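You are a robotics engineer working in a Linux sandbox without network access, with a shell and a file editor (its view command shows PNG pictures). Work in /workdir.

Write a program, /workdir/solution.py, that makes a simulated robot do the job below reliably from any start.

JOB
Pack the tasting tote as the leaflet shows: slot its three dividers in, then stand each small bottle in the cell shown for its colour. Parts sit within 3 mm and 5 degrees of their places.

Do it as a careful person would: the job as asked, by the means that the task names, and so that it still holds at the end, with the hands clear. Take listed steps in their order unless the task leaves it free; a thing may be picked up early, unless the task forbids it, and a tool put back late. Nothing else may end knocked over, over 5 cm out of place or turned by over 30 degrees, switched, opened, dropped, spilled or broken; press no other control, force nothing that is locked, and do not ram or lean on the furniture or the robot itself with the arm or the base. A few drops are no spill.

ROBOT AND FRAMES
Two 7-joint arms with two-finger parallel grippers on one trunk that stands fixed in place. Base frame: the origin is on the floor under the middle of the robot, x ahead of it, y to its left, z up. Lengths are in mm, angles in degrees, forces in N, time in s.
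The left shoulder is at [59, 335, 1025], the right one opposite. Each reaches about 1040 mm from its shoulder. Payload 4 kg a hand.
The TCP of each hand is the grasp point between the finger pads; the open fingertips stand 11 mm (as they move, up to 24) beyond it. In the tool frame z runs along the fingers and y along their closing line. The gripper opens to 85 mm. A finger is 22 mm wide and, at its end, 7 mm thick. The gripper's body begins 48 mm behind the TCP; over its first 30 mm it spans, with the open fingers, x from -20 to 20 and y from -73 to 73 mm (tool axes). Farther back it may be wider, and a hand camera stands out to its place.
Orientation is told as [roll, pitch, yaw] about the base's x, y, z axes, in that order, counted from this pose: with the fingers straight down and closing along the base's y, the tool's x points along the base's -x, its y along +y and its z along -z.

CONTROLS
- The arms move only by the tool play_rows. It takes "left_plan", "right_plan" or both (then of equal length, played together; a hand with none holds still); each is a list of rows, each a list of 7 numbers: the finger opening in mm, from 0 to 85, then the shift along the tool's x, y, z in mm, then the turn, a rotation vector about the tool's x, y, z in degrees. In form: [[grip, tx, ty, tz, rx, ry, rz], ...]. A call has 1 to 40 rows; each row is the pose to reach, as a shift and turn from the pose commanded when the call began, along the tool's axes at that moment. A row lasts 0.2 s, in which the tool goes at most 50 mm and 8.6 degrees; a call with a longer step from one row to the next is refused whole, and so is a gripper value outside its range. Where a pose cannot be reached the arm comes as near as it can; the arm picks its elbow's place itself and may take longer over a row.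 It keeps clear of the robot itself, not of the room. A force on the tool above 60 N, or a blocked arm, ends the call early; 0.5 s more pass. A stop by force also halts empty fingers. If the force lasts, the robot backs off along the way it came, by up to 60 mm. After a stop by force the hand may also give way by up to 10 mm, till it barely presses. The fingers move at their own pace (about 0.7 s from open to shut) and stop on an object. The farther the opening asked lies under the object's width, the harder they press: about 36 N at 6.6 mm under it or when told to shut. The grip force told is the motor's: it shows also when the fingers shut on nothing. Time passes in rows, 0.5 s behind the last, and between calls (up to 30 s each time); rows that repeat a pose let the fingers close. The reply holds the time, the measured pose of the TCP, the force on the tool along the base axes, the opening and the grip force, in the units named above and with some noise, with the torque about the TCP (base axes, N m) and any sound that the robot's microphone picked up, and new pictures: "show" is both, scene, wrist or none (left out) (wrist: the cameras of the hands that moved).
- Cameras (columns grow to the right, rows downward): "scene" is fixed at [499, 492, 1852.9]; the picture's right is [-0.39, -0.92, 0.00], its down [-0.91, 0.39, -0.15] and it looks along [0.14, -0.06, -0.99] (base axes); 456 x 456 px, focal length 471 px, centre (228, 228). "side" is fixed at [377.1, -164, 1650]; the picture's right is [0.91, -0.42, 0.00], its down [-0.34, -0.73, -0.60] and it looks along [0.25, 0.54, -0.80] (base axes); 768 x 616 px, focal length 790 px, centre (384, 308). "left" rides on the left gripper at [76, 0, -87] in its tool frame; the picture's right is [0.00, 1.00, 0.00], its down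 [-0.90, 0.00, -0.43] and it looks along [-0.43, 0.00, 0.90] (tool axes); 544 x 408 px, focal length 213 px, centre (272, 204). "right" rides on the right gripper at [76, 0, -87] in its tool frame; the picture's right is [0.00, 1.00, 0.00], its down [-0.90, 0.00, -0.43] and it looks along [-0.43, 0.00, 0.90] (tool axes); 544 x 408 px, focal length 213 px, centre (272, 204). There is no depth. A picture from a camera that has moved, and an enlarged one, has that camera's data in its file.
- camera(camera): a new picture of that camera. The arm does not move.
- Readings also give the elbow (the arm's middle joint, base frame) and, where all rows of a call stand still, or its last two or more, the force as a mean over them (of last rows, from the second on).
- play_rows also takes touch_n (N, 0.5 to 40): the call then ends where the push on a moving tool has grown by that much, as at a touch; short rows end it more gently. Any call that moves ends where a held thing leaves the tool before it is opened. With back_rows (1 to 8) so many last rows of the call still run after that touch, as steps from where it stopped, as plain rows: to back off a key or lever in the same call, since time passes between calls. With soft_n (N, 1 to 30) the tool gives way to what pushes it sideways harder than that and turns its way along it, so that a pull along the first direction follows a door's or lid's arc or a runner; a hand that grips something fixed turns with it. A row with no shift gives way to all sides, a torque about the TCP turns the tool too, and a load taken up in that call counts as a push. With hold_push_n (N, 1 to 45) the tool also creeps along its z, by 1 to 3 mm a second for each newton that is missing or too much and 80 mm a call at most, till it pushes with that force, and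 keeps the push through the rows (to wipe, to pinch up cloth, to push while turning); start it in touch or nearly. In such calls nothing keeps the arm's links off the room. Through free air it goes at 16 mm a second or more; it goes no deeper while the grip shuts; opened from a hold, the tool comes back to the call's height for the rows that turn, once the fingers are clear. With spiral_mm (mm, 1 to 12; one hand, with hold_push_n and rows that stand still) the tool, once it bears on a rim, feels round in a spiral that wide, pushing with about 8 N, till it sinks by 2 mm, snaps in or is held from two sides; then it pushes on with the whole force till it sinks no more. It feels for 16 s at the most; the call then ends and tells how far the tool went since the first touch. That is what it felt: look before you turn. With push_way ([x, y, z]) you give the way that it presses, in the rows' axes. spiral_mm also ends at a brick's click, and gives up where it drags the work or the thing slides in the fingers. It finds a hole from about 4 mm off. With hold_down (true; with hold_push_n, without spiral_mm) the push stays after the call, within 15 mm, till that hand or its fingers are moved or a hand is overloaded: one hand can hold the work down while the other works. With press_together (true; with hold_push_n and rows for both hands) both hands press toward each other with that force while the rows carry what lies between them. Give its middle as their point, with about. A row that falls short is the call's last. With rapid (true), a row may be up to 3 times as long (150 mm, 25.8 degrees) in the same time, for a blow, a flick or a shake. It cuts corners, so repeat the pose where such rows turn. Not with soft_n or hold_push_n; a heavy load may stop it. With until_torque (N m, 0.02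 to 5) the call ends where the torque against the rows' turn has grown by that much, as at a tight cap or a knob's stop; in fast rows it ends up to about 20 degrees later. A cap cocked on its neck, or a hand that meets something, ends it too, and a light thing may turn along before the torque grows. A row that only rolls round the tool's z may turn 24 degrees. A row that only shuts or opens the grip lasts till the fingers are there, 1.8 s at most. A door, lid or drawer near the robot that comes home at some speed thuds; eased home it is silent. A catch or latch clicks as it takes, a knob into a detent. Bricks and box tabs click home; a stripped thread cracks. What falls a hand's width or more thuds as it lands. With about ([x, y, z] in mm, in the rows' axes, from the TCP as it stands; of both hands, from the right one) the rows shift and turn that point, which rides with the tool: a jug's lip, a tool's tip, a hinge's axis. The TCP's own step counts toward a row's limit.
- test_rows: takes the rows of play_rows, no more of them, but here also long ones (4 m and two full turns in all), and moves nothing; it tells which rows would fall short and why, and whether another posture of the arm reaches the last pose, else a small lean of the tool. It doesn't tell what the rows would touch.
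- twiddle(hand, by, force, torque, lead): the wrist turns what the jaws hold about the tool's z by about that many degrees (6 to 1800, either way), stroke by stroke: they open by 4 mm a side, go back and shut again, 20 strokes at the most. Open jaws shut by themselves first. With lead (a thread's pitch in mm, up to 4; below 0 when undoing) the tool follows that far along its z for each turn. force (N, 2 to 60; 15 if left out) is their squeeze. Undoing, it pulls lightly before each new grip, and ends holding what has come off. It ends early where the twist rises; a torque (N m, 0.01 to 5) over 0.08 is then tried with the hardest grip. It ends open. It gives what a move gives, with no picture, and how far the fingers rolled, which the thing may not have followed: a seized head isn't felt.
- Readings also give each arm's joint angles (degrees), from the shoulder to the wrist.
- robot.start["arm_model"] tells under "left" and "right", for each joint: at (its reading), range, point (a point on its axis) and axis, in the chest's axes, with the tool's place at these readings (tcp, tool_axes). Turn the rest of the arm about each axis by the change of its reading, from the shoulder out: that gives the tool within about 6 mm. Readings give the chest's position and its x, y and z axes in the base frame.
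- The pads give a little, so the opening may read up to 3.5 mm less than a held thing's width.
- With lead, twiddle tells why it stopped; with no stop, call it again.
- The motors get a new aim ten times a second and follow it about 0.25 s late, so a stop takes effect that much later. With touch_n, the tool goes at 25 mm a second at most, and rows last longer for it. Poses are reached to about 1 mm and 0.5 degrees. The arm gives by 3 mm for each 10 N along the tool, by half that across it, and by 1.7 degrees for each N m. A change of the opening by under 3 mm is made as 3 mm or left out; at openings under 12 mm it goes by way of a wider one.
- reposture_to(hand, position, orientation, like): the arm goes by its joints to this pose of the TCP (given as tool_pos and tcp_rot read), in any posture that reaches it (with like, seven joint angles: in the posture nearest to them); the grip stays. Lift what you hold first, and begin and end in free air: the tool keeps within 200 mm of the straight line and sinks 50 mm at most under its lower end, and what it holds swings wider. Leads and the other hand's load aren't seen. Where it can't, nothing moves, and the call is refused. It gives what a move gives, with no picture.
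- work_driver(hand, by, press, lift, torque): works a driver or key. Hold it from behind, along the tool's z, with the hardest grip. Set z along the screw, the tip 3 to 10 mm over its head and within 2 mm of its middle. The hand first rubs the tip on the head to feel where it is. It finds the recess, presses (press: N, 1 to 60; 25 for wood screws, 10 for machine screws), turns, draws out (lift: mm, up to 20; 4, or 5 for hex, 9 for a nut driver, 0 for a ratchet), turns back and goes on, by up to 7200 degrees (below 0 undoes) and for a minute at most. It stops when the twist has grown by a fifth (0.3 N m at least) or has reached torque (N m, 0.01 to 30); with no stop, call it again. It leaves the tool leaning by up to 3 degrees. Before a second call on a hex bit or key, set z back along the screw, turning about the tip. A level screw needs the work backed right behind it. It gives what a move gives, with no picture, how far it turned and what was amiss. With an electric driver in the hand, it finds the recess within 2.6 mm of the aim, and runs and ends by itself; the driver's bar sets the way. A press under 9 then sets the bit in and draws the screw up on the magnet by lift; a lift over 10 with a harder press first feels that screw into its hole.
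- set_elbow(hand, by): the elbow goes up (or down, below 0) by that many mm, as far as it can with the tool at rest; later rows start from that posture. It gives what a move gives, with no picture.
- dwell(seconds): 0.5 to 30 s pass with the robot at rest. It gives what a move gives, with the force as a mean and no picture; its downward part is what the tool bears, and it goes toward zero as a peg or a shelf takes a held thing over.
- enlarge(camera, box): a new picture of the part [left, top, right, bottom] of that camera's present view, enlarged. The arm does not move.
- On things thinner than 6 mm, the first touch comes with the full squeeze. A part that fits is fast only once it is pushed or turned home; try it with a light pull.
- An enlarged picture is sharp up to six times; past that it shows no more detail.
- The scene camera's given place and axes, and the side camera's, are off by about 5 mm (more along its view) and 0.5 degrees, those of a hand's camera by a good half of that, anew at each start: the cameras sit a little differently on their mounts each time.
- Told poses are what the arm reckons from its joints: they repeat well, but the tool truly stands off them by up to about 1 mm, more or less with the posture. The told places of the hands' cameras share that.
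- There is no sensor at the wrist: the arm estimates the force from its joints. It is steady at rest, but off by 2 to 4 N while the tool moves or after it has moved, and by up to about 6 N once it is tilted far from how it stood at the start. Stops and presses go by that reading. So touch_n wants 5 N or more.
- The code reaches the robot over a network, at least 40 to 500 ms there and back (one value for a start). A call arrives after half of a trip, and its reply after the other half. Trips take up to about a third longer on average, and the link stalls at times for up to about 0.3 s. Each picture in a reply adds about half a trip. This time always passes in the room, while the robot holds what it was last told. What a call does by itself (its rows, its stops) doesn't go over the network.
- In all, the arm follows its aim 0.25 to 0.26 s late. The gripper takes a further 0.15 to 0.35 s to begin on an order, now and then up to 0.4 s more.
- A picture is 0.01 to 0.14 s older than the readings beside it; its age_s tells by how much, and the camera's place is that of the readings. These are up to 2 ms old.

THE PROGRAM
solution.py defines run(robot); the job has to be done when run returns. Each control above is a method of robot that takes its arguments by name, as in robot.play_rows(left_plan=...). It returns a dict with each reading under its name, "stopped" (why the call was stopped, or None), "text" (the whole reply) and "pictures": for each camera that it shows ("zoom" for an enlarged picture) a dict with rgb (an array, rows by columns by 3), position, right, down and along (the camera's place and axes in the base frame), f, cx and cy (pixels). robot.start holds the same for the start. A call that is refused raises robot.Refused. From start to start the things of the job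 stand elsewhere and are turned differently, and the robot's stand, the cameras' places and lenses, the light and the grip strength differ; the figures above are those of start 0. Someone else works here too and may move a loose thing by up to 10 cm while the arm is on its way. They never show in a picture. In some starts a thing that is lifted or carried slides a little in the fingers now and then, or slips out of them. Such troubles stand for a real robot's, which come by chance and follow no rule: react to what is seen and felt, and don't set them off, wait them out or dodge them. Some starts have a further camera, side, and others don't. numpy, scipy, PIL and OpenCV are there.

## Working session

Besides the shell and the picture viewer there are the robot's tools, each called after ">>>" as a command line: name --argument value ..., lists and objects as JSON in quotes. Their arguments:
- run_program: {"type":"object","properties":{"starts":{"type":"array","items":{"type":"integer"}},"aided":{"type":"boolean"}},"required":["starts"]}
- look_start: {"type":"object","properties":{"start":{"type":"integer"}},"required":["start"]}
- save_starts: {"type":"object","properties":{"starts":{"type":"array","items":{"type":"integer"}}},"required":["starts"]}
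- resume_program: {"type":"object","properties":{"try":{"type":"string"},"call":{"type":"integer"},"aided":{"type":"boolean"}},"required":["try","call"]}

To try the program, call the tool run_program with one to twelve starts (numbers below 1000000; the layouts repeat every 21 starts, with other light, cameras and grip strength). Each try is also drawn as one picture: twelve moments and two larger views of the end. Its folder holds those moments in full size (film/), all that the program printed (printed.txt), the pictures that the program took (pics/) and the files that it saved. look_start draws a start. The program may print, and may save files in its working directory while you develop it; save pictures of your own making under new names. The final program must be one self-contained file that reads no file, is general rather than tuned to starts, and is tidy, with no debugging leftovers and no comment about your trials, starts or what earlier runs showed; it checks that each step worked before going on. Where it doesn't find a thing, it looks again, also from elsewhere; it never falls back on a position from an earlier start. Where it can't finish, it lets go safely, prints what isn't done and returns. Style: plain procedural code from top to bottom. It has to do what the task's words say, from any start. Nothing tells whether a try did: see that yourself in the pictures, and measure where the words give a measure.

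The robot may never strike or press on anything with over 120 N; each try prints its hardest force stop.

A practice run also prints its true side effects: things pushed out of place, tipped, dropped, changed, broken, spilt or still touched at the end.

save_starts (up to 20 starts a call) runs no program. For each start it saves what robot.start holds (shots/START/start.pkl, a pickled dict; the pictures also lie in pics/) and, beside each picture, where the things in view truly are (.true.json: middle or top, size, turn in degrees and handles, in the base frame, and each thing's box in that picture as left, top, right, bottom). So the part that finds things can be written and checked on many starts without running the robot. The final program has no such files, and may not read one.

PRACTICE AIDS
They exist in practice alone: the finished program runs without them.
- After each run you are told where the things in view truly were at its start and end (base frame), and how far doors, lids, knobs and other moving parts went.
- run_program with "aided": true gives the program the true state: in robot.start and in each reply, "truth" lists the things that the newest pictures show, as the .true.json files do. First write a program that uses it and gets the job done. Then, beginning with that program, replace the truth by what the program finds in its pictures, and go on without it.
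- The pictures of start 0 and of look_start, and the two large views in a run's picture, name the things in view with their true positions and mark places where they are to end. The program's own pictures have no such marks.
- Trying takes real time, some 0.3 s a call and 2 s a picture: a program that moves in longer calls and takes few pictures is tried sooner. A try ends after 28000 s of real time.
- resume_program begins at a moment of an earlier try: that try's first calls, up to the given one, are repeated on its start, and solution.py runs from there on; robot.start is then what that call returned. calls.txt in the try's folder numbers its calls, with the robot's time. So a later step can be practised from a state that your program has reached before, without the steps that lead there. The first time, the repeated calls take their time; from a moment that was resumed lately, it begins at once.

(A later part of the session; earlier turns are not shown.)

```bash
cd /workdir; ls; ls dev; wc -l dev/p*.py; cat dev/p1_base.py
```

```text
dev
pics
runs
shots
solution.py
start0
aided_job.py
build.sh
col.pkl
col1.py
col2.py
col3.py
common.py
e1.py
e2.py
e3.py
events.py
leafmont.py
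leafs1.png
lib0.py
m.png
m2.png
m_scene1.png
m_scene2.png
m_side1.png
meas1.py
meas2.py
o1
o2
o3
old_p1.py
old_p2.py
old_p3.py
p1_base.py
p2_move.py
p3_cam.py
p4_job.py
recorder.py
replay.py
score.py
t13.py
t_c.py
t_edge.py
t_edge2.py
t_edge3.py
t_edge4.py
t_edge5.py
t_j.py
t_prof.py
t_s2.py
t_search.py
t_view.py
tplan.py
tr.py
truthworld.py
  234 dev/p1_base.py
  212 dev/p2_move.py
  334 dev/p3_cam.py
  367 dev/p4_job.py
 1147 total
"""Pack the tasting tote: three dividers into their grooves, then six bottles into their cells.

The left hand does the work. The right hand stands aside, and its camera shows how each part
hangs in the left fingers. Lengths are in mm and angles in degrees. A pose is a 4 x 4 matrix.
"""
from itertools import product
from types import SimpleNamespace

import cv2
import numpy as np
from scipy.ndimage import gaussian_filter1d, uniform_filter1d
from scipy.spatial.transform import Rotation

# The parts, each in its own frame: origin in the middle of its underside, z up.
# The tote's long side runs along x, and its label faces -y.
TOTE_X, TOTE_Y, TOTE_Z, TOTE_WALL, TOTE_FLOOR = 93.5, 65.0, 88.0, 10.0, 8.0
PITCH = 57.0
STAND_FLOOR, STAND_PITCH = 8.0, 45.0
OUTLINE = {
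    "short": [(-59.5, 0), (59.5, 0), (59.5, 95), (54.5, 100), (-54.5, 100), (-59.5, 95)],
    "long": [(-88, 0), (88, 0), (88, 95), (51, 115), (20, 122), (-20, 122), (-51, 115), (-88, 95)],
}
SLOTS = {"short": [(0, 50, 94)], "long": [(-PITCH / 2, 10, 51), (PITCH / 2, 10, 51)]}
BODY_R, CAP_R = 24.6, 12.8
EXTENT = {"tote": (TOTE_X + 12, TOTE_Y, TOTE_Z), "stand": (75.0, 59.5, 28.0), "short": (59.5, 2.0, 100.0),
          "long": (88.0, 2.0, 122.0), "bottle": (BODY_R, BODY_R, 185.0)}

# The table's height, and the part of it that is searched.
TABLE, X_RANGE, Y_RANGE = 740.0, (480, 980), (-160, 900)

# What things look like in shade and light, once a picture is balanced on the table's colour.
COLOURS = ("red", "orange", "yellow", "green", "blue", "purple")
PAINTS = {
    "table": [(92, 106, 116), (60, 69, 75)],
    "wood": [(127, 105, 70), (180, 152, 108), (72, 56, 32)],
    "board": [(65, 44, 25), (43, 27, 11), (108, 76, 50)],
    "dark": [(29, 31, 26), (10, 12, 6), (30, 27, 17), (52, 52, 48), (44, 23, 31)],
    "paper": [(205, 202, 188), (115, 112, 102)],
    "red": [(149, 54, 49), (118, 32, 28), (170, 100, 94)],
    "orange": [(137, 69, 17), (183, 114, 65), (166, 90, 34)],
    "yellow": [(131, 105, 14), (185, 162, 75), (166, 137, 32)],
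    "green": [(92, 140, 88), (32, 69, 30), (62, 122, 60)],
    "blue": [(80, 105, 155), (22, 40, 72), (45, 77, 135)],
    "purple": [(75, 42, 90), (45, 25, 54), (105, 78, 118)],
}

# The robot.
SHOULDER = np.array([59.0, 335.0, 1025.0])
UPPER_ARM, FOREARM, WRIST = 421.0, 314.5, 309.4
MAX_STRETCH, STEEPEST = 729.0, 80.0
MOUNT_DOUBT = (2.5, 2.5, 3.5, 0.3, 0.3, 0.3)
OPENING = {"short": 14.0, "long": 18.0, "bottle": 50.0}
RELEASE = {"short": 16.0, "long": 16.0, "bottle": 38.0}
SAFE_HEIGHT, HEADROOM = TABLE + 265, 25.0


class Trouble(Exception):
    """A step failed in a way that the program cannot put right."""


# ---------------------------------------------------------------- geometry

def frame(x=0.0, y=0.0, z=0.0, yaw=0.0):
    c, s = np.cos(np.radians(yaw)), np.sin(np.radians(yaw))
    return np.array([[c, -s, 0, x], [s, c, 0, y], [0, 0, 1, z], [0, 0, 0, 1.0]])


def nudge(d):
    """The pose of a shift d[:3] and a turn by the rotation vector d[3:], or one for each row of d."""
    d = np.asarray(d, float)
    pose = np.tile(np.eye(4), d.shape[:-1] + (1, 1))
    pose[..., :3, :3] = Rotation.from_rotvec(np.radians(d[..., 3:])).as_matrix()
    pose[..., :3, 3] = d[..., :3]
    return pose


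def offset(a, b):
    """Shift and rotation vector that lead from pose a to pose b, in the axes of a."""
    d = np.linalg.inv(a) @ b
    return np.r_[d[:3, 3], Rotation.from_matrix(d[:3, :3]).as_rotvec(degrees=True)]


def apply(pose, points):
    return np.asarray(points, float) @ pose[:3, :3].T + pose[:3, 3]


def raised(pose, dz):
    return frame(z=dz) @ pose


def heading(pose):
    """The compass direction of a pose's x axis."""
    return np.degrees(np.arctan2(pose[1, 0], pose[0, 0]))


def bearing(origin, point):
    return np.degrees(np.arctan2(point[1] - origin[1], point[0] - origin[0]))


def wrap(angle, period=360.0):
    return (angle + period / 2) % period - period / 2


def blend(a, b, t):
    """The pose part way from a to b. It never turns through the back."""
    tilt_a, tilt_b = (np.linalg.inv(frame(*p[:3, 3], heading(p))) @ p for p in (a, b))
    level = frame(*(a[:3, 3] + t * (b[:3, 3] - a[:3, 3])), heading(a) + t * (heading(b) - heading(a)))
    return level @ tilt_a @ nudge(t * offset(tilt_a, tilt_b))


def hand_pose(point, azimuth, lean):
    """The fingers point down and lean towards the azimuth; the camera is on that side."""
    return frame(*point, azimuth) @ nudge([0, 0, 0, 0, -lean, 0]) @ np.diag([1.0, -1, -1, 1])


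# ---------------------------------------------------------------- solids

def box(pose, centre, half):
    return np.linalg.inv(pose @ frame(*centre)), np.array(half, float), False


def drum(pose, radius, low, high):
    return (np.linalg.inv(pose @ frame(z=(low + high) / 2)),
            np.array([radius, radius, (high - low) / 2]), True)


def solids(kind, pose):
    if kind == "bottle":
        return [drum(pose, BODY_R, 0, 120), drum(pose, 19, 120, 133), drum(pose, CAP_R, 133, 185)]
    if kind == "short":
        return [box(pose, (0, 0, 50), (59.5, 2, 50))]
    if kind == "long":
        return [box(pose, (0, 0, z / 2), (x, 2, z / 2)) for x, z in ((88, 99), (72, 110), (50, 122))]
    if kind == "stand":
        x, y, z = EXTENT[kind]
        return [box(pose, (0, 0, z / 2), (x, y, z / 2))]
    t, z = TOTE_WALL / 2, TOTE_Z / 2
    return ([box(pose, (0, s * (TOTE_Y - t), z), (TOTE_X, t, z)) for s in (-1, 1)]
            + [box(pose, (s * (TOTE_X - t), 0, z), (t, TOTE_Y, z)) for s in (-1, 1)]
            + [box(pose, (s * (TOTE_X + 6), 0, 66), (6, 42, 8)) for s in (-1, 1)])


def where(thing):
    """A thing's pose in the base frame. Its own pose counts from what it is on."""
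    return thing.pose if thing.on is None else where(thing.on) @ thing.pose


def surroundings(w, without=None, with_held=False):
    """The solids of all that is known to stand on the table."""
    things = [t for t in [w.tote, w.stand] + w.parts if t is not without and t.pose is not None]
    return [s for t in things if with_held or t.on is not w.grip for s in solids(t.kind, where(t))]


def hand_balls(opening):
    """The gripper, its camera and the wrist as balls (x, y, z, radius) in the tool frame."""
    y = opening / 2
    knuckle = np.sqrt(57.5 ** 2 - (y - 5.7) ** 2) - 77.5
    balls = []
    for s in (-1, 1):
        for x in (-7.5, 0, 7.5):
            balls += [(x, s * (y + 3.5), knuckle + z, 3.7) for z in range(41, 6, -6)]
            balls += [(x, s * (y + 10), knuckle + z, 3.7) for z in range(34, 3, -6)]
        for t in np.linspace(0, 1, 6):
            balls += [(x, s * ((y + 7.5) * (1 - t) + 13.2 * t), knuckle * (1 - t) - 77.5 * t, 7)
                      for x in (-13, 0, 13)]
            balls += [(x, s * ((y + 27.5) * (1 - t) + 62 * t), (knuckle - 6.5) * (1 - t) - 72 * t, 7)
                      for x in (-7, 7)]
        balls += [(0, s * (y + 17), knuckle - 3, 8), (0, s * 45, -82, 18), (0, s * 15, -68, 20),
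                  (62, s * 22, -160, 28), (-48, s * 10, -88, 22)]
    balls += [(0, 0, -68, 20), (0, 0, -100, 40), (-48, 0, -112, 26), (84, 0, -102, 22), (55, 0, -112, 14)]
    balls += [(0, 0, z, 47) for z in range(-140, -321, -30)]
    return np.array(balls)


def part_balls(kind):
    """A part as balls in its own frame."""
    if kind == "bottle":
        ring = [(20 * np.cos(a), 20 * np.sin(a), 4, 4.6) for a in np.arange(12) * np.pi / 6]
        return np.array(ring + [(0, 0, z, BODY_R) for z in range(25, 116, 15)]
                        + [(0, 0, z, CAP_R) for z in (145, 160, 172)])
    half = OUTLINE[kind][1][0] - 2
    return np.array([(x, 0, z, 2.0) for x in np.linspace(-half, half, 11) for z in range(2, 100, 19)])


def placed(pose, balls):
    return np.c_[apply(pose, balls[:, :3]), balls[:, 3]]


def gaps(balls, solid):
    inverse, half, is_round = solid
    q = np.abs(apply(inverse, balls[:, :3]))
    q = np.c_[np.hypot(q[:, 0], q[:, 1]), q[:, 2]] - half[1:] if is_round else q - half
    return np.linalg.norm(np.maximum(q, 0), axis=1) + np.minimum(q.max(1), 0) - balls[:, 3]


def clearance(balls, obstacles):
    """The least gap between the balls and the solids."""
    return min(gaps(balls, solid).min() for solid in obstacles)


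def rise_needed(balls, obstacles):
    """How far each ball has to rise to pass well over the table and the solids beneath it."""
    floor = np.full(len(balls), TABLE)
    for solid in obstacles:
        pose = np.linalg.inv(solid[0])
        beneath = gaps(balls * (1, 1, 0, 1) + (0, 0, pose[2, 3], 0), solid) < 13
        floor[beneath] = np.maximum(floor[beneath], pose[2, 3] + np.abs(pose[2, :3]) @ solid[1])
    return floor + HEADROOM - balls[:, 2] + balls[:, 3]


def hidden(eye, points, obstacles, balls=None):
    """Which of the points a solid or a ball hides from the eye."""
    out = np.zeros(len(points), bool)
    length = np.linalg.norm(points - eye, axis=1)
    end = 1 - 1.0 / length
    for inverse, half, is_round in obstacles:
        a = apply(inverse, eye)
        d = apply(inverse, points) - a + 1e-9
        t0, t1 = (-half - a) / d, (half - a) / d
        enter = np.maximum(np.minimum(t0, t1).max(1), 0)
        leave = np.minimum(np.maximum(t0, t1).min(1), end)
        hit = enter < leave
        if is_round:
            t = np.clip(-(d[:, :2] @ a[:2]) / (d[:, :2] ** 2).sum(1), enter, leave)
            hit &= np.linalg.norm(a[:2] + t[:, None] * d[:, :2], axis=1) < half[0]
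        out |= hit
    if balls is not None:
        c = balls[:, :3] - eye
        along = (points - eye) / length[:, None] @ c.T
        miss = (c ** 2).sum(1) - along ** 2
        out |= ((miss < balls[:, 3] ** 2) & (along > 0) & (along < length[:, None])).any(1)
    return out
```

```bash
cd /workdir; cat dev/p2_move.py
```

```text
# ---------------------------------------------------------------- moving

def note(w, reply):
    """Keep the newest readings."""
    for hand in (w.left, w.right):
        if hand.name + "_tool_pos" in reply:
            turn = Rotation.from_euler("xyz", reply[hand.name + "_tcp_rot"], degrees=True)
            hand.pose = frame(*reply[hand.name + "_tool_pos"])
            hand.pose[:3, :3] = turn.as_matrix() @ np.diag([-1.0, 1, -1])
            hand.width = reply[hand.name + "_grip_width"]


def move(w, path, grip, speed=40.0, hand=None, **options):
    """Go through the poses on straight lines, at speed mm a row. Returns why the arm stopped short, or None."""
    hand = hand or w.left
    steps, last = [], hand.aim
    for goal in path:
        d = offset(last, goal)
        count = int(np.ceil(max(np.linalg.norm(d[:3]) / speed, np.linalg.norm(d[3:]) / 8, 0.5)))
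        steps += [last @ nudge(d * (k + 1) / count) for k in range(count)]
        last = goal
    while steps:
        rows = []
        while steps and len(rows) < 38 and (not rows or np.linalg.norm(rows[-1][4:]) < 150):
            last = steps.pop(0)
            rows.append([float(grip), *offset(hand.aim, last).tolist()])
        reply = w.robot.play_rows(**{hand.name + "_plan": rows + rows[-1:] * 2}, **options)
        note(w, reply)
        lag = offset(last, hand.pose)
        if reply["stopped"] or np.linalg.norm(lag[:3]) > 6 or np.linalg.norm(lag[3:]) > 2.5:
            hand.aim = hand.pose
            return reply["stopped"] or "the pose is out of reach"
        hand.aim = last @ nudge(lag * 0.4)
    return None


def must_move(w, path, grip, speed=40.0, hand=None):
    stopped = move(w, path, grip, speed, hand)
    if stopped:
        raise Trouble(f"the arm was stopped on its way: {stopped}")


def set_grip(w, grip):
    """Open or shut the left fingers where they are. Returns the opening."""
    note(w, w.robot.play_rows(left_plan=[[float(grip), 0, 0, 0, 0, 0, 0]] * 3))
    return w.left.width


def rise(w, grip):
    """Lift the empty left hand above everything."""
    heights = np.linspace(0, SAFE_HEIGHT - w.left.aim[2, 3], 5)
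    if heights[-1] > 5:
        must_move(w, [within_reach(raised(w.left.aim, h)) for h in heights[1:]], grip)


def travel(w, goal):
    """Take the empty left hand, open, to a pose above everything."""
    rise(w, w.left.width)
    start, goal = w.left.aim, within_reach(goal)
    d = offset(start, goal)
    count = int(max(np.linalg.norm(d[:3]) / 70, np.linalg.norm(d[3:]) / 15, abs(heading(goal) - heading(start)) / 15))
    must_move(w, [within_reach(blend(start, goal, t)) for t in np.linspace(0, 1, count + 2)[1:]], 85)


def unwind(w, hand, point, azimuth, lean):
    """From the start posture, rise and turn the last joint back to the middle of its range."""
    joints = w.robot.start["arm_model"][hand.name]
    start = hand.pose
    shoulder = SHOULDER * (1, 1 if hand is w.left else -1, 1)
    wound = bearing(shoulder, start[:3, 3]) + joints["at"][6] * np.sign(joints["axis"][6][2])
    wound += wrap(heading(start) - wound)
    path = [raised(start, max(0, SAFE_HEIGHT + 75 - start[2, 3]))]
    top = path[0][:3, 3]
    for t in np.arange(1, 7) / 6:
        path.append(hand_pose(top + t * (point - top), wound + t * (azimuth - wound), lean * max(0, 2 * t - 1)))
    must_move(w, path, 85, hand=hand)


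# ---------------------------------------------------------------- planning

def wrist_offset(pose):
    return pose[:3, 3] - WRIST * pose[:3, 2] - SHOULDER


def within_reach(pose):
    """The pose, shifted level so that the arm is neither stretched out nor has its upper arm upright."""
    d = wrist_offset(pose)
    level = np.hypot(d[0], d[1])
    elbow = UPPER_ARM * np.array([np.cos(np.radians(STEEPEST)), np.sin(np.radians(STEEPEST))])
    nearest = elbow[0] + np.sqrt(max(0, FOREARM ** 2 - (d[2] - elbow[1]) ** 2))
    farthest = np.sqrt(MAX_STRETCH ** 2 - d[2] ** 2)
    return frame(*(d[:2] * (np.clip(level, nearest, farthest) / level - 1))) @ pose


def strain(pose):
    """A cost for postures near the arm's limits, with the elbow up."""
    d = wrist_offset(pose)
    length = min(np.linalg.norm(d), UPPER_ARM + FOREARM - 1)
    inner = np.arccos(np.clip((FOREARM ** 2 + length ** 2 - UPPER_ARM ** 2) / (2 * FOREARM * length), -1, 1))
    slope = np.arcsin(np.clip(d[2] / length, -1, 1)) - inner
    forearm = np.r_[d[:2] / np.hypot(d[0], d[1]) * np.cos(slope), np.sin(slope)]
    bend = np.degrees(np.arccos(np.clip(forearm @ pose[:3, 2], -1, 1)))
    twist = abs(wrap(heading(pose) - bearing((0, 0), d)))
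    return (max(0, length - 700) * 0.15 + max(0, 330 - length) * 0.3 + max(0, 25 - bend)
            + max(0, bend - 105) * 3 + max(0, twist - 100) + twist * 0.03)


def column(pose, straight):
    """Poses from one straight upwards and then on to a safe height, or None where out of reach."""
    heights = np.r_[0, 20, np.linspace(straight, max(straight + HEADROOM, SAFE_HEIGHT - pose[2, 3]), 4)]
    poses = [within_reach(raised(pose, h)) for h in heights]
    return poses if all(np.allclose(p[:2, 3], pose[:2, 3]) for p in poses[:3]) else None


def column_cost(poses, opening, obstacles):
    """How poor a column is for the open hand."""
    if poses is None:
        return np.inf
    hand = hand_balls(opening)
    gap = clearance(np.vstack([placed(p, hand) for p in poses]), obstacles)
    drawn = np.linalg.norm(poses[-1][:2, 3] - poses[0][:2, 3])
    if gap < 1.5:
        return np.inf
    return (max(0, 10 - gap) ** 2 * 0.5 + drawn * 0.3
            + max(strain(poses[0]), strain(poses[-1])) + 0.5 * strain(poses[2]))


def grasps(kind):
    """The tool's possible poses in a part's frame, each with a cost."""
    if kind == "bottle":
        return [(hand_pose((-2, 0, 185 - depth), 0, lean), 0.5 * abs(lean - 25) + 10 - depth)
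                for lean in range(10, 61, 5) for depth in (10, 4)]
    top = np.array(OUTLINE[kind][2:])[::-1]
    return [(hand_pose((x, 0, np.interp(x, *top.T) - depth), 0, lean),
             0.4 * abs(lean - 5) + 0.6 * abs(x) + 2 * (6 - depth))
            for lean in range(0, 51, 5) for x in (0, -15, 15) for depth in (6, 0)]


def turned_ways(kind, pose):
    """The poses that leave a part looking the same, and that the hand can take."""
    if kind == "bottle":
        return [frame(*pose[:3, 3], bearing(SHOULDER, pose[:3, 3]) + a) for a in range(-90, 91, 15)]
    ways = [pose, pose @ frame(yaw=180)]
    return [p for p in ways if abs(wrap(heading(p) - bearing(SHOULDER, p[:3, 3]))) < 115]


def nearest_way(kind, pose, like):
    """Of the poses that leave a part looking the same, the one turned most like the given pose."""
    turn = heading(like) - heading(pose)
    return pose @ frame(yaw=turn if kind == "bottle" else turn - wrap(turn, 180))


def entry_height(kind):
    """How far above its seat a part hangs just clear of what it goes into."""
    return {"short": TOTE_Z - TOTE_FLOOR, "long": EXTENT["short"][2], "bottle": EXTENT["long"][2]}[kind] + 8


def best_column(kind, pose, grasp, opening, straight, obstacles):
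    """The cheapest column over a place, as (cost, poses)."""
    columns = [column(way @ grasp, straight) for way in turned_ways(kind, pose)]
    costs = [column_cost(poses, opening, obstacles) for poses in columns]
    return min(costs), columns[int(np.argmin(costs))]


def plan_part(w, part):
    """Choose one grasp that serves both for taking the part and for setting it in. None if none does."""
    obstacles = surroundings(w, without=part)
    best, least = None, np.inf
    for grasp, cost in sorted(grasps(part.kind), key=lambda g: g[1]):
        if cost >= least:
            break
        put_cost, put = best_column(part.kind, w.tote.pose @ part.seat, grasp, RELEASE[part.kind],
                                    entry_height(part.kind), obstacles)
        if cost + put_cost < least:
            take_cost, take = best_column(part.kind, where(part), grasp, OPENING[part.kind], 40, obstacles)
            if cost + put_cost + take_cost < least:
                best, least = SimpleNamespace(grasp=grasp, take=take, put=put), cost + put_cost + take_cost
    return best


def route(start, goal, radius, obstacles, count):
    """Points of a smooth, short way over the table that passes over other things as little as it can."""
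    t = np.linspace(0, 1, count)[:, None]
    sizes = np.linspace(0, 0.5 * np.linalg.norm(goal - start), 400)[:, None, None]
    first, second = np.random.default_rng(0).normal(size=(2, 400, 1, 2)) * sizes
    ways = start + t * (goal - start) + 3 * t * (1 - t) * ((1 - t) * first + t * second)
    balls = np.insert(ways, [2, 2], [TABLE + HEADROOM + radius, radius + 3], axis=2)
    toll = 1 + (rise_needed(balls.reshape(-1, 4), obstacles).reshape(-1, count) / 60) ** 2
    toll += 10 * ((ways[..., 0] < X_RANGE[0] + 40) | (ways[..., 0] > max(start[0], goal[0]) + 40))
    lengths = np.linalg.norm(np.gradient(ways, axis=1), axis=2)
    return ways[np.argmin((toll * lengths).sum(1))]


def carry_path(w, part, start, goal):
    """Tool poses that carry the held part low over the bare table, and higher where things stand."""
    obstacles = surroundings(w, without=part)
    balls = np.vstack([hand_balls(w.left.width), placed(w.grip.pose @ part.pose, part_balls(part.kind))])
    count = 3 + int(np.linalg.norm(goal[:2, 3] - start[:2, 3]) / 20 + abs(heading(goal) - heading(start)) / 20)
    points = route(start[:2, 3], goal[:2, 3], EXTENT[part.kind][0], obstacles, count)
    poses = [blend(start, goal, t) for t in np.linspace(-0.25, 1.1, count).clip(0, 1)]
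    along = np.r_[0, np.cumsum(np.linalg.norm(np.diff(points, axis=0), axis=1))]
    heights = np.r_[start[2, 3], np.full(count - 2, TABLE), goal[2, 3]]
    for _ in range(3):
        heights = (heights - 1.5 * np.abs(along - along[:, None])).max(1)
        for pose, point, height in zip(poses, points, heights):
            pose[:3, 3] = *point, height
        path = [within_reach(pose) for pose in poses]
        needs = rise_needed(np.vstack([placed(pose, balls) for pose in path]), obstacles)
        heights = heights + needs.reshape(count, -1).max(1).clip(0)
    return path
```

```bash
cd /workdir; cat dev/p3_cam.py
```

```text
# ---------------------------------------------------------------- pictures

def camera_pose(picture):
    pose = frame(*picture["position"])
    axes = np.array([picture["right"], picture["down"], picture["along"]]).T
    pose[:3, :3] = Rotation.from_matrix(axes).as_matrix()
    return pose


def look(w, hand, around=None):
    """Take a picture with a hand's camera, enlarged so that it just holds the given points."""
    if around is None:
        return make_view(w, hand, w.robot.camera(camera=hand.name)["pictures"][hand.name])
    first = w.robot.start["pictures"][hand.name]
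    q = apply(np.linalg.inv(hand.pose @ hand.camera), around)
    pixels = q[:, :2] / np.maximum(q[:, 2:], 1) * first["f"] + (first["cx"], first["cy"])
    full = np.array(first["rgb"].shape[1::-1], float)
    half = full / 2 * np.clip((np.ptp(pixels, axis=0) / full).max(), 1 / 6, 1)
    if half[0] > 0.45 * full[0]:
        return look(w, hand)
    middle = np.clip((pixels.min(0) + pixels.max(0)) / 2, half, full - half)
    reply = w.robot.enlarge(camera=hand.name, box=np.r_[middle - half, middle + half].tolist())
    return make_view(w, hand, reply["pictures"]["zoom"])


def make_view(w, hand, picture):
    """A picture ready for use. Its place is taken from the tool's, since the two move as one."""
    told = camera_pose(picture)
    told[:3, 3] = (hand.pose @ hand.camera)[:3, 3]
    view = SimpleNamespace(hand=hand, told=told, rgb=picture["rgb"].astype(np.float32), paints=None,
                           f=picture["f"], centre=np.array([picture["cx"], picture["cy"]]) - 0.5,
                           fingers=placed(w.left.pose, hand_balls(w.left.width)),
                           free=np.ones(picture["rgb"].shape[:2], np.float32))
    pixels, q = project(view, view.fingers[:, :3])
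    for (u, v), depth, radius in zip(pixels, q[:, 2], view.fingers[:, 3]):
        if depth > 1.5 * radius:
            cv2.circle(view.free, (int(u), int(v)), int(1.15 * radius * view.f / depth), 0, -1)
    return view


def eye_pose(view):
    return view.told @ view.hand.mount


def project(view, points):
    """The pixels of points, and the points in the camera's frame."""
    q = apply(np.linalg.inv(eye_pose(view)), points)
    return q[..., :2] / np.maximum(q[..., 2:], 1) * view.f + view.centre, q


def inside(view, pixels, margin=0):
    return ((pixels >= margin) & (pixels <= np.array(view.rgb.shape[1::-1]) - 1 - margin)).all(-1)


def sample(image, pixels):
    """The image's values at an array of pixels (rows, columns, 2)."""
    return cv2.remap(image, pixels.astype(np.float32), None, cv2.INTER_LINEAR, borderMode=cv2.BORDER_REPLICATE)


def bounds(thing, margin):
    """The corners of a box around a thing."""
    x, y, z = EXTENT[thing.kind]
    return apply(where(thing), [(i * (x + margin), j * (y + margin), k)
                                for i in (-1, 1) for j in (-1, 1) for k in (-margin / 2, z + margin / 2)])


# ---------------------------------------------------------------- finding things by colour

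def balance(view):
    """Take a camera's colour gains from the table top, the bluer part of the work area."""
    pixels, _ = project(view, np.mgrid[X_RANGE[0]:X_RANGE[1]:10, Y_RANGE[0]:Y_RANGE[1]:10, TABLE:TABLE + 1]
                        .reshape(3, -1).T)
    colours = sample(view.rgb, pixels[None, inside(view, pixels)])[0]
    blueness = (colours[:, 2] - colours[:, 0]) / (colours.sum(1) + 60)
    view.hand.gain = np.array(PAINTS["table"][0]) / np.median(colours[blueness > np.percentile(blueness, 40)], 0)


def tint(rgb):
    """Two measures of hue and a weak one of brightness."""
    return np.log(np.asarray(rgb, np.float32) + 10) @ np.float32([[1, 0, 0.1], [-1, -1, 0.1], [0, 1, 0.1]])


def paint(view, names):
    """For each pixel, how likely it shows one of the named paints."""
    if view.paints is None:
        seen = tint(cv2.GaussianBlur(view.rgb, None, 0.7) * view.hand.gain)
        miss = np.array([np.min([((seen - t) ** 2).sum(-1) for t in tint(shades)], 0)
                         for shades in PAINTS.values()])
        odds = np.exp((miss.min(0) - miss) / 0.01)
        view.paints = dict(zip(PAINTS, odds / odds.sum(0)))
    return sum(view.paints[name] for name in names)


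def likeness(views, marks, poses):
    """For each pose, how well the marks (points, paints) fall on their paints. Unseen, it is 0.4."""
    weight = np.full(len(poses), 0.2 * sum(len(points) for points, _ in marks))
    score = 0.4 * weight
    for view in views:
        into = (np.linalg.inv(eye_pose(view)) @ poses)[:, :3].astype(np.float32)
        free = np.pad(view.free, 1)
        for points, names in marks:
            q = into @ np.c_[points, np.ones(len(points))].T.astype(np.float32)
            pixels = q[:, :2] / np.maximum(q[:, 2:], 1) * view.f + view.centre[:, None] + 1.5
            u, v = (pixels[:, k].clip(0, free.shape[1 - k] - 1).astype(int) for k in (0, 1))
            score += (np.pad(paint(view, names), 1) * free)[v, u].sum(1)
            weight += free[v, u].sum(1)
    return score / weight


def pose_grid(xs, ys, z, yaws):
    poses = np.array([frame(z=z, yaw=yaw) for yaw in yaws])[None].repeat(len(xs) * len(ys), 0)
    poses[:, :, :2, 3] = np.stack(np.meshgrid(xs, ys), -1).reshape(-1, 1, 2)
    return poses.reshape(-1, 4, 4)


def climb(views, marks, pose, spread):
    """Improve a pose by trying ever smaller changes. Returns the score and the pose."""
    random = np.random.default_rng(0)
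    for scale in (1, 0.7, 0.5, 0.35, 0.25, 0.15):
        steps = random.normal(size=(300, 6)) * spread * scale
        scores = likeness(views, marks, pose @ nudge(steps))
        pose = pose @ nudge(steps[np.argsort(scores)[-15:]].mean(0))
    return likeness(views, marks, pose[None])[0], pose


def search(views, marks, poses, spread=(6, 6, 0, 0, 0, 5)):
    """The best score and pose, starting from a list of rough poses."""
    scores = likeness(views, marks, poses)
    found = []
    for _ in range(4):
        best = poses[np.argmax(scores)]
        found.append(climb(views, marks, best, np.array(spread)))
        scores[(np.linalg.norm(poses[:, :3, 3] - best[:3, 3], axis=1) < 25)
               & (np.abs(poses[:, :3, :3] - best[:3, :3]).max((1, 2)) < 0.5)] = 0
    return max(found, key=lambda f: f[0])


def ring(radius, z, count=8):
    angles = np.arange(count) * 2 * np.pi / count
    return np.c_[radius * np.cos(angles), radius * np.sin(angles), np.full(count, z)]


def border(corners, step):
    """Points along a closed polygon."""
    corners = np.array(corners, float)
    return np.vstack([np.linspace(a, b, int(np.ceil(np.linalg.norm(b - a) / step)), endpoint=False)
                      for a, b in zip(corners, np.roll(corners, -1, 0))])


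def rectangle(x, y, z):
    return [(-x, -y, z), (x, -y, z), (x, y, z), (-x, y, z)]


def marks(w, thing):
    """Points on a thing, each with the paints that may show there."""
    if thing.kind == "bottle":
        return [(np.vstack([ring(9, 184), ring(8, 168, 4), ring(8, 150, 4)]), [thing.colour]),
                (ring(21, 108), [thing.colour, "dark"]), (ring(18, 20), [thing.colour, "dark", "paper"])]
    if thing.kind in OUTLINE:
        middle = np.array([0, 0, EXTENT[thing.kind][2] / 2])
        edge = border([(x, 0, z) for x, z in OUTLINE[thing.kind]], 45)
        return [(np.vstack([middle + (edge - middle) * 0.92, middle + (edge[::2] - middle) * 0.55]), ["board"])]
    x, y, z = (TOTE_X, TOTE_Y, TOTE_Z) if thing.kind == "tote" else EXTENT["stand"]
    carried = [part for part in w.parts if part.on is thing]
    names = ["wood"] + ["board"] * bool(carried)
    names += [name for part in carried if part.kind == "bottle" for name in (part.colour, "dark")]
    found = [(np.vstack([border(rectangle(x - 3, y - 3, z), 30), border(rectangle(x - 4, y - 4, 4), 60),
                         rectangle(x / 2, y / 2, z)]), list(set(names)))]
    for part in carried:
        points, names = marks(w, part)[0]
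        found.append((apply(part.pose, points[points[:, 2] > z]), names))
        if thing.kind == "stand" and part.kind == "long":
            ears = [(x, 0, height) for x in (-82, -74, 74, 82) for height in (10, 35, 60, 85)]
            found.append((apply(frame(yaw=180) @ part.pose, ears), [name for name in PAINTS if name != "board"]))
    return found


# ---------------------------------------------------------------- measuring things by their edges

def line(a, b):
    a, b = np.array(a, float), np.array(b, float)
    count = max(7, int(np.linalg.norm(b - a) / 2.5))
    return a + (b - a) * ((np.arange(count) + 1) / (count + 1))[:, None]


def prism_edges(corners, depth, eye):
    """The edges of a convex prism that face the eye."""
    corners, depth = np.array(corners, float), np.array(depth, float)
    following = np.roll(corners, -1, 0)
    outward = np.cross(following - corners, depth)
    outward *= np.sign(((corners - corners.mean(0)) * outward).sum(1))[:, None]
    side_seen = ((eye - corners) * outward).sum(1) > 0
    edges = []
    for shift, face_seen in ((0, (eye - corners[0]) @ depth < 0), (depth, (eye - corners[0] - depth) @ depth > 0)):
        edges += [line(a + shift, b + shift) for a, b, seen in zip(corners, following, side_seen) if seen or face_seen]
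    return edges + [line(a, a + depth) for a, seen in zip(corners, side_seen ^ np.roll(side_seen, 1)) if seen]


def bottle_edges(eye):
    """The top of the cap, the sides of cap and body, and the bands around them."""
    towards, distance = np.arctan2(eye[1], eye[0]), np.hypot(eye[0], eye[1])

    def arc(radius, z, first, last):
        angles = towards + np.linspace(first, last, int(radius * (last - first) / 2.5) + 3)
        return np.c_[radius * np.cos(angles), radius * np.sin(angles), np.full(len(angles), z)]

    edges = [arc(CAP_R, 185, -3.1, 3.1)]
    for radius, top, bands in ((CAP_R, 185, [140]), (BODY_R, 100, [2.5, 22, 97.5])):
        half = np.arccos(min(1, radius / distance))
        if half > 0.6:
            edges += [arc(radius, z, -0.85 * half, 0.85 * half) for z in bands]
            edges += [line(end, (*end[:2], top)) for end in arc(radius, bands[0], -half, half)[[0, -1]]]
    if eye[2] - 103 > 3 * distance:
        edges.append(arc(BODY_R, 103, half, 2 * np.pi - half))
    return edges


def edges(kind, eye):
    """A thing's edges as rows of points in its own frame, as seen from the eye."""
    if kind == "bottle":
        return bottle_edges(eye)
    if kind in OUTLINE:
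        slots = [line((x + side, np.copysign(2, eye[1]), low), (x + side, np.copysign(2, eye[1]), high))
                 for x, low, high in SLOTS[kind] for side in (-2.6, 2.6)]
        return prism_edges([(x, -2, z) for x, z in OUTLINE[kind]], (0, 4, 0), eye) + slots * bool(abs(eye[1]) > 60)
    x, y, z = (TOTE_X, TOTE_Y, TOTE_Z) if kind == "tote" else EXTENT["stand"]
    return prism_edges(rectangle(x, y, 0), (0, 0, z), eye)


def leverage(view, pose, points, normals):
    """How far edge points move across their edges, in pixels, as the thing and as the camera moves."""
    _, q = project(view, apply(pose, points))
    pull = np.c_[normals, -(normals * q[:, :2]).sum(1) / q[:, 2]] * (view.f / q[:, 2:])
    own = pull @ eye_pose(view)[:3, :3].T @ pose[:3, :3]
    return np.c_[own, np.radians(np.cross(points, own))], -np.c_[pull, np.radians(np.cross(q, pull))]


def scan(w, view, thing, pieces, reach):
    """Read the contrast across the visible edges of pieces that move with a thing, up to reach mm away."""
    pose, eye = where(thing), eye_pose(view)[:3, 3]
    scale = view.f / np.linalg.norm(apply(pose, (0, 0, EXTENT[thing.kind][2] / 2)) - eye)
    steps = np.arange(-int(2 * reach * scale) - 8, int(2 * reach * scale) + 9) / 2
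    rows = []
    for piece in pieces:
        place = where(piece)
        lines = [apply(place, e) for e in edges(piece.kind, apply(np.linalg.inv(place), eye))]
        blocked = hidden(eye, np.vstack(lines), surroundings(w, piece, with_held=True), view.fingers)
        for points, unseen in zip(lines, np.split(blocked, np.cumsum([len(e) for e in lines]))):
            pixels, q = project(view, points)
            along = np.gradient(pixels, axis=0)
            length = np.linalg.norm(along, axis=1)
            seen = ~unseen & inside(view, pixels, 3) & (q[:, 2] > 30)
            seen &= length > 0.2 * scale * np.linalg.norm(points[1] - points[0])
            if seen.sum() < 3:
                continue
            normals = along[seen, ::-1] * (1, -1) / length[seen, None]
            colours = sample(view.rgb, pixels[seen, None] + steps[:, None] * normals[:, None])
            slope = gaussian_filter1d(uniform_filter1d(colours, 3, axis=0), 2, axis=1, order=1)
            contrast = 2 * np.linalg.norm(slope, axis=2) / (colours.mean((1, 2))[:, None] + 25)
            rows.append((apply(np.linalg.inv(pose), points[seen]), normals, (normals * pixels[seen]).sum(1), contrast))
    if not rows:
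        return None
    points, normals, levels, contrast = (np.concatenate(column) for column in zip(*rows))
    return SimpleNamespace(view=view, points=points, normals=normals, levels=levels, contrast=contrast,
                           steps=steps, scale=scale)


def lock_on(w, views, thing, pieces, spread):
    """Move a thing, within the spread, to where most of its edges lie on edges in the pictures."""
    spread = np.array(spread, float)
    lever = np.array([1, 1, 1, 2, 2, 1.6])
    axes = [np.linspace(-s, s, 2 * int(np.ceil(s * k)) + 1) for s, k in zip(spread, lever)]
    tries = np.stack(np.meshgrid(*axes), -1).reshape(-1, 6)
    score = -1e-3 * np.abs(tries).sum(1)
    for found in filter(None, (scan(w, view, thing, pieces, (spread * lever).sum()) for view in views)):
        strength = gaussian_filter1d(found.contrast / (found.contrast + 0.06), found.scale, axis=1)
        shifts = tries @ leverage(found.view, where(thing), found.points, found.normals)[0].T
        columns = np.rint(2 * (shifts - found.steps[0])).astype(int).clip(0, len(found.steps) - 1)
        score += strength[np.arange(len(strength)), columns].sum(1)
    thing.pose = thing.pose @ nudge(tries[np.argmax(score)])


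def match(found):
    """Shift each scanned point's level onto the nearest clear edge, and weigh it."""
    c = found.contrast
    peaks = (c[:, 1:-1] > c[:, :-2]) & (c[:, 1:-1] >= c[:, 2:]) & (c[:, 1:-1] > 0.02)
    appeal = peaks * np.sqrt(c[:, 1:-1]) * np.exp(-0.5 * (found.steps[1:-1] / (1 + found.scale)) ** 2)
    k = appeal.argmax(1) + 1
    before, peak, after = (c[np.arange(len(c)), k + i] for i in (-1, 0, 1))
    part = ((after - before) / np.maximum(2 * (2 * peak - before - after), 1e-9)).clip(-0.5, 0.5)
    found.levels = found.levels + found.steps[k] + part / 2
    found.weights = peaks.any(1) * peak / (peak + 0.03)
    return found


def adjust(thing, matches, doubt, hands=(), looseness=1.0):
    """Least squares for a thing's pose, and for some hands' camera mounts, near their present values.

    Returns the share of the edge points that fit."""
    prior = 1 / np.maximum(np.r_[doubt, looseness * np.tile(MOUNT_DOUBT, len(hands))], 1e-4) ** 2
    moved, fitting = np.zeros(len(prior)), [[False]]
    for softness in (6, 3, 1.5, 1, 1):
        normal, gain, fitting = np.diag(prior), -prior * moved, [[False]]
        for found in matches:
            pose, noise = where(thing), 0.4 + 0.3 * found.scale
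            pixels, _ = project(found.view, apply(pose, found.points))
            miss = (found.levels - (pixels * found.normals).sum(1)) / noise
            by_thing, by_camera = leverage(found.view, pose, found.points, found.normals)
            rows = np.hstack([by_thing] + [by_camera * (hand is found.view.hand) for hand in hands]) / noise
            weights = 0.1 * found.weights / (1 + (miss / softness) ** 2)
            normal += rows.T @ (rows * weights[:, None])
            gain += rows.T @ (miss * weights)
            fitting.append((np.abs(miss) < 1.5) & (found.weights > 0))
        step = np.linalg.solve(normal, gain)
        moved += step
        thing.pose = thing.pose @ nudge(step[:6])
        for hand, change in zip(hands, step[6:].reshape(-1, 6)):
            hand.mount = hand.mount @ nudge(change)
    return np.concatenate(fitting).mean()


def edge_matches(w, views, thing, pieces):
    return [match(found) for found in (scan(w, view, thing, pieces, 2) for view in views) if found]


def measure(w, views, thing, spread, pieces=None):
    """Fit a thing to its edges. The spread tells how far it may be off, along and about its axes.

    Returns the share of its edges that are found."""
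    pieces = pieces or [thing]
    lock_on(w, views, thing, pieces, spread)
    for _ in range(3):
        share = adjust(thing, edge_matches(w, views, thing, pieces), np.array(spread) / 2)
    return share
```

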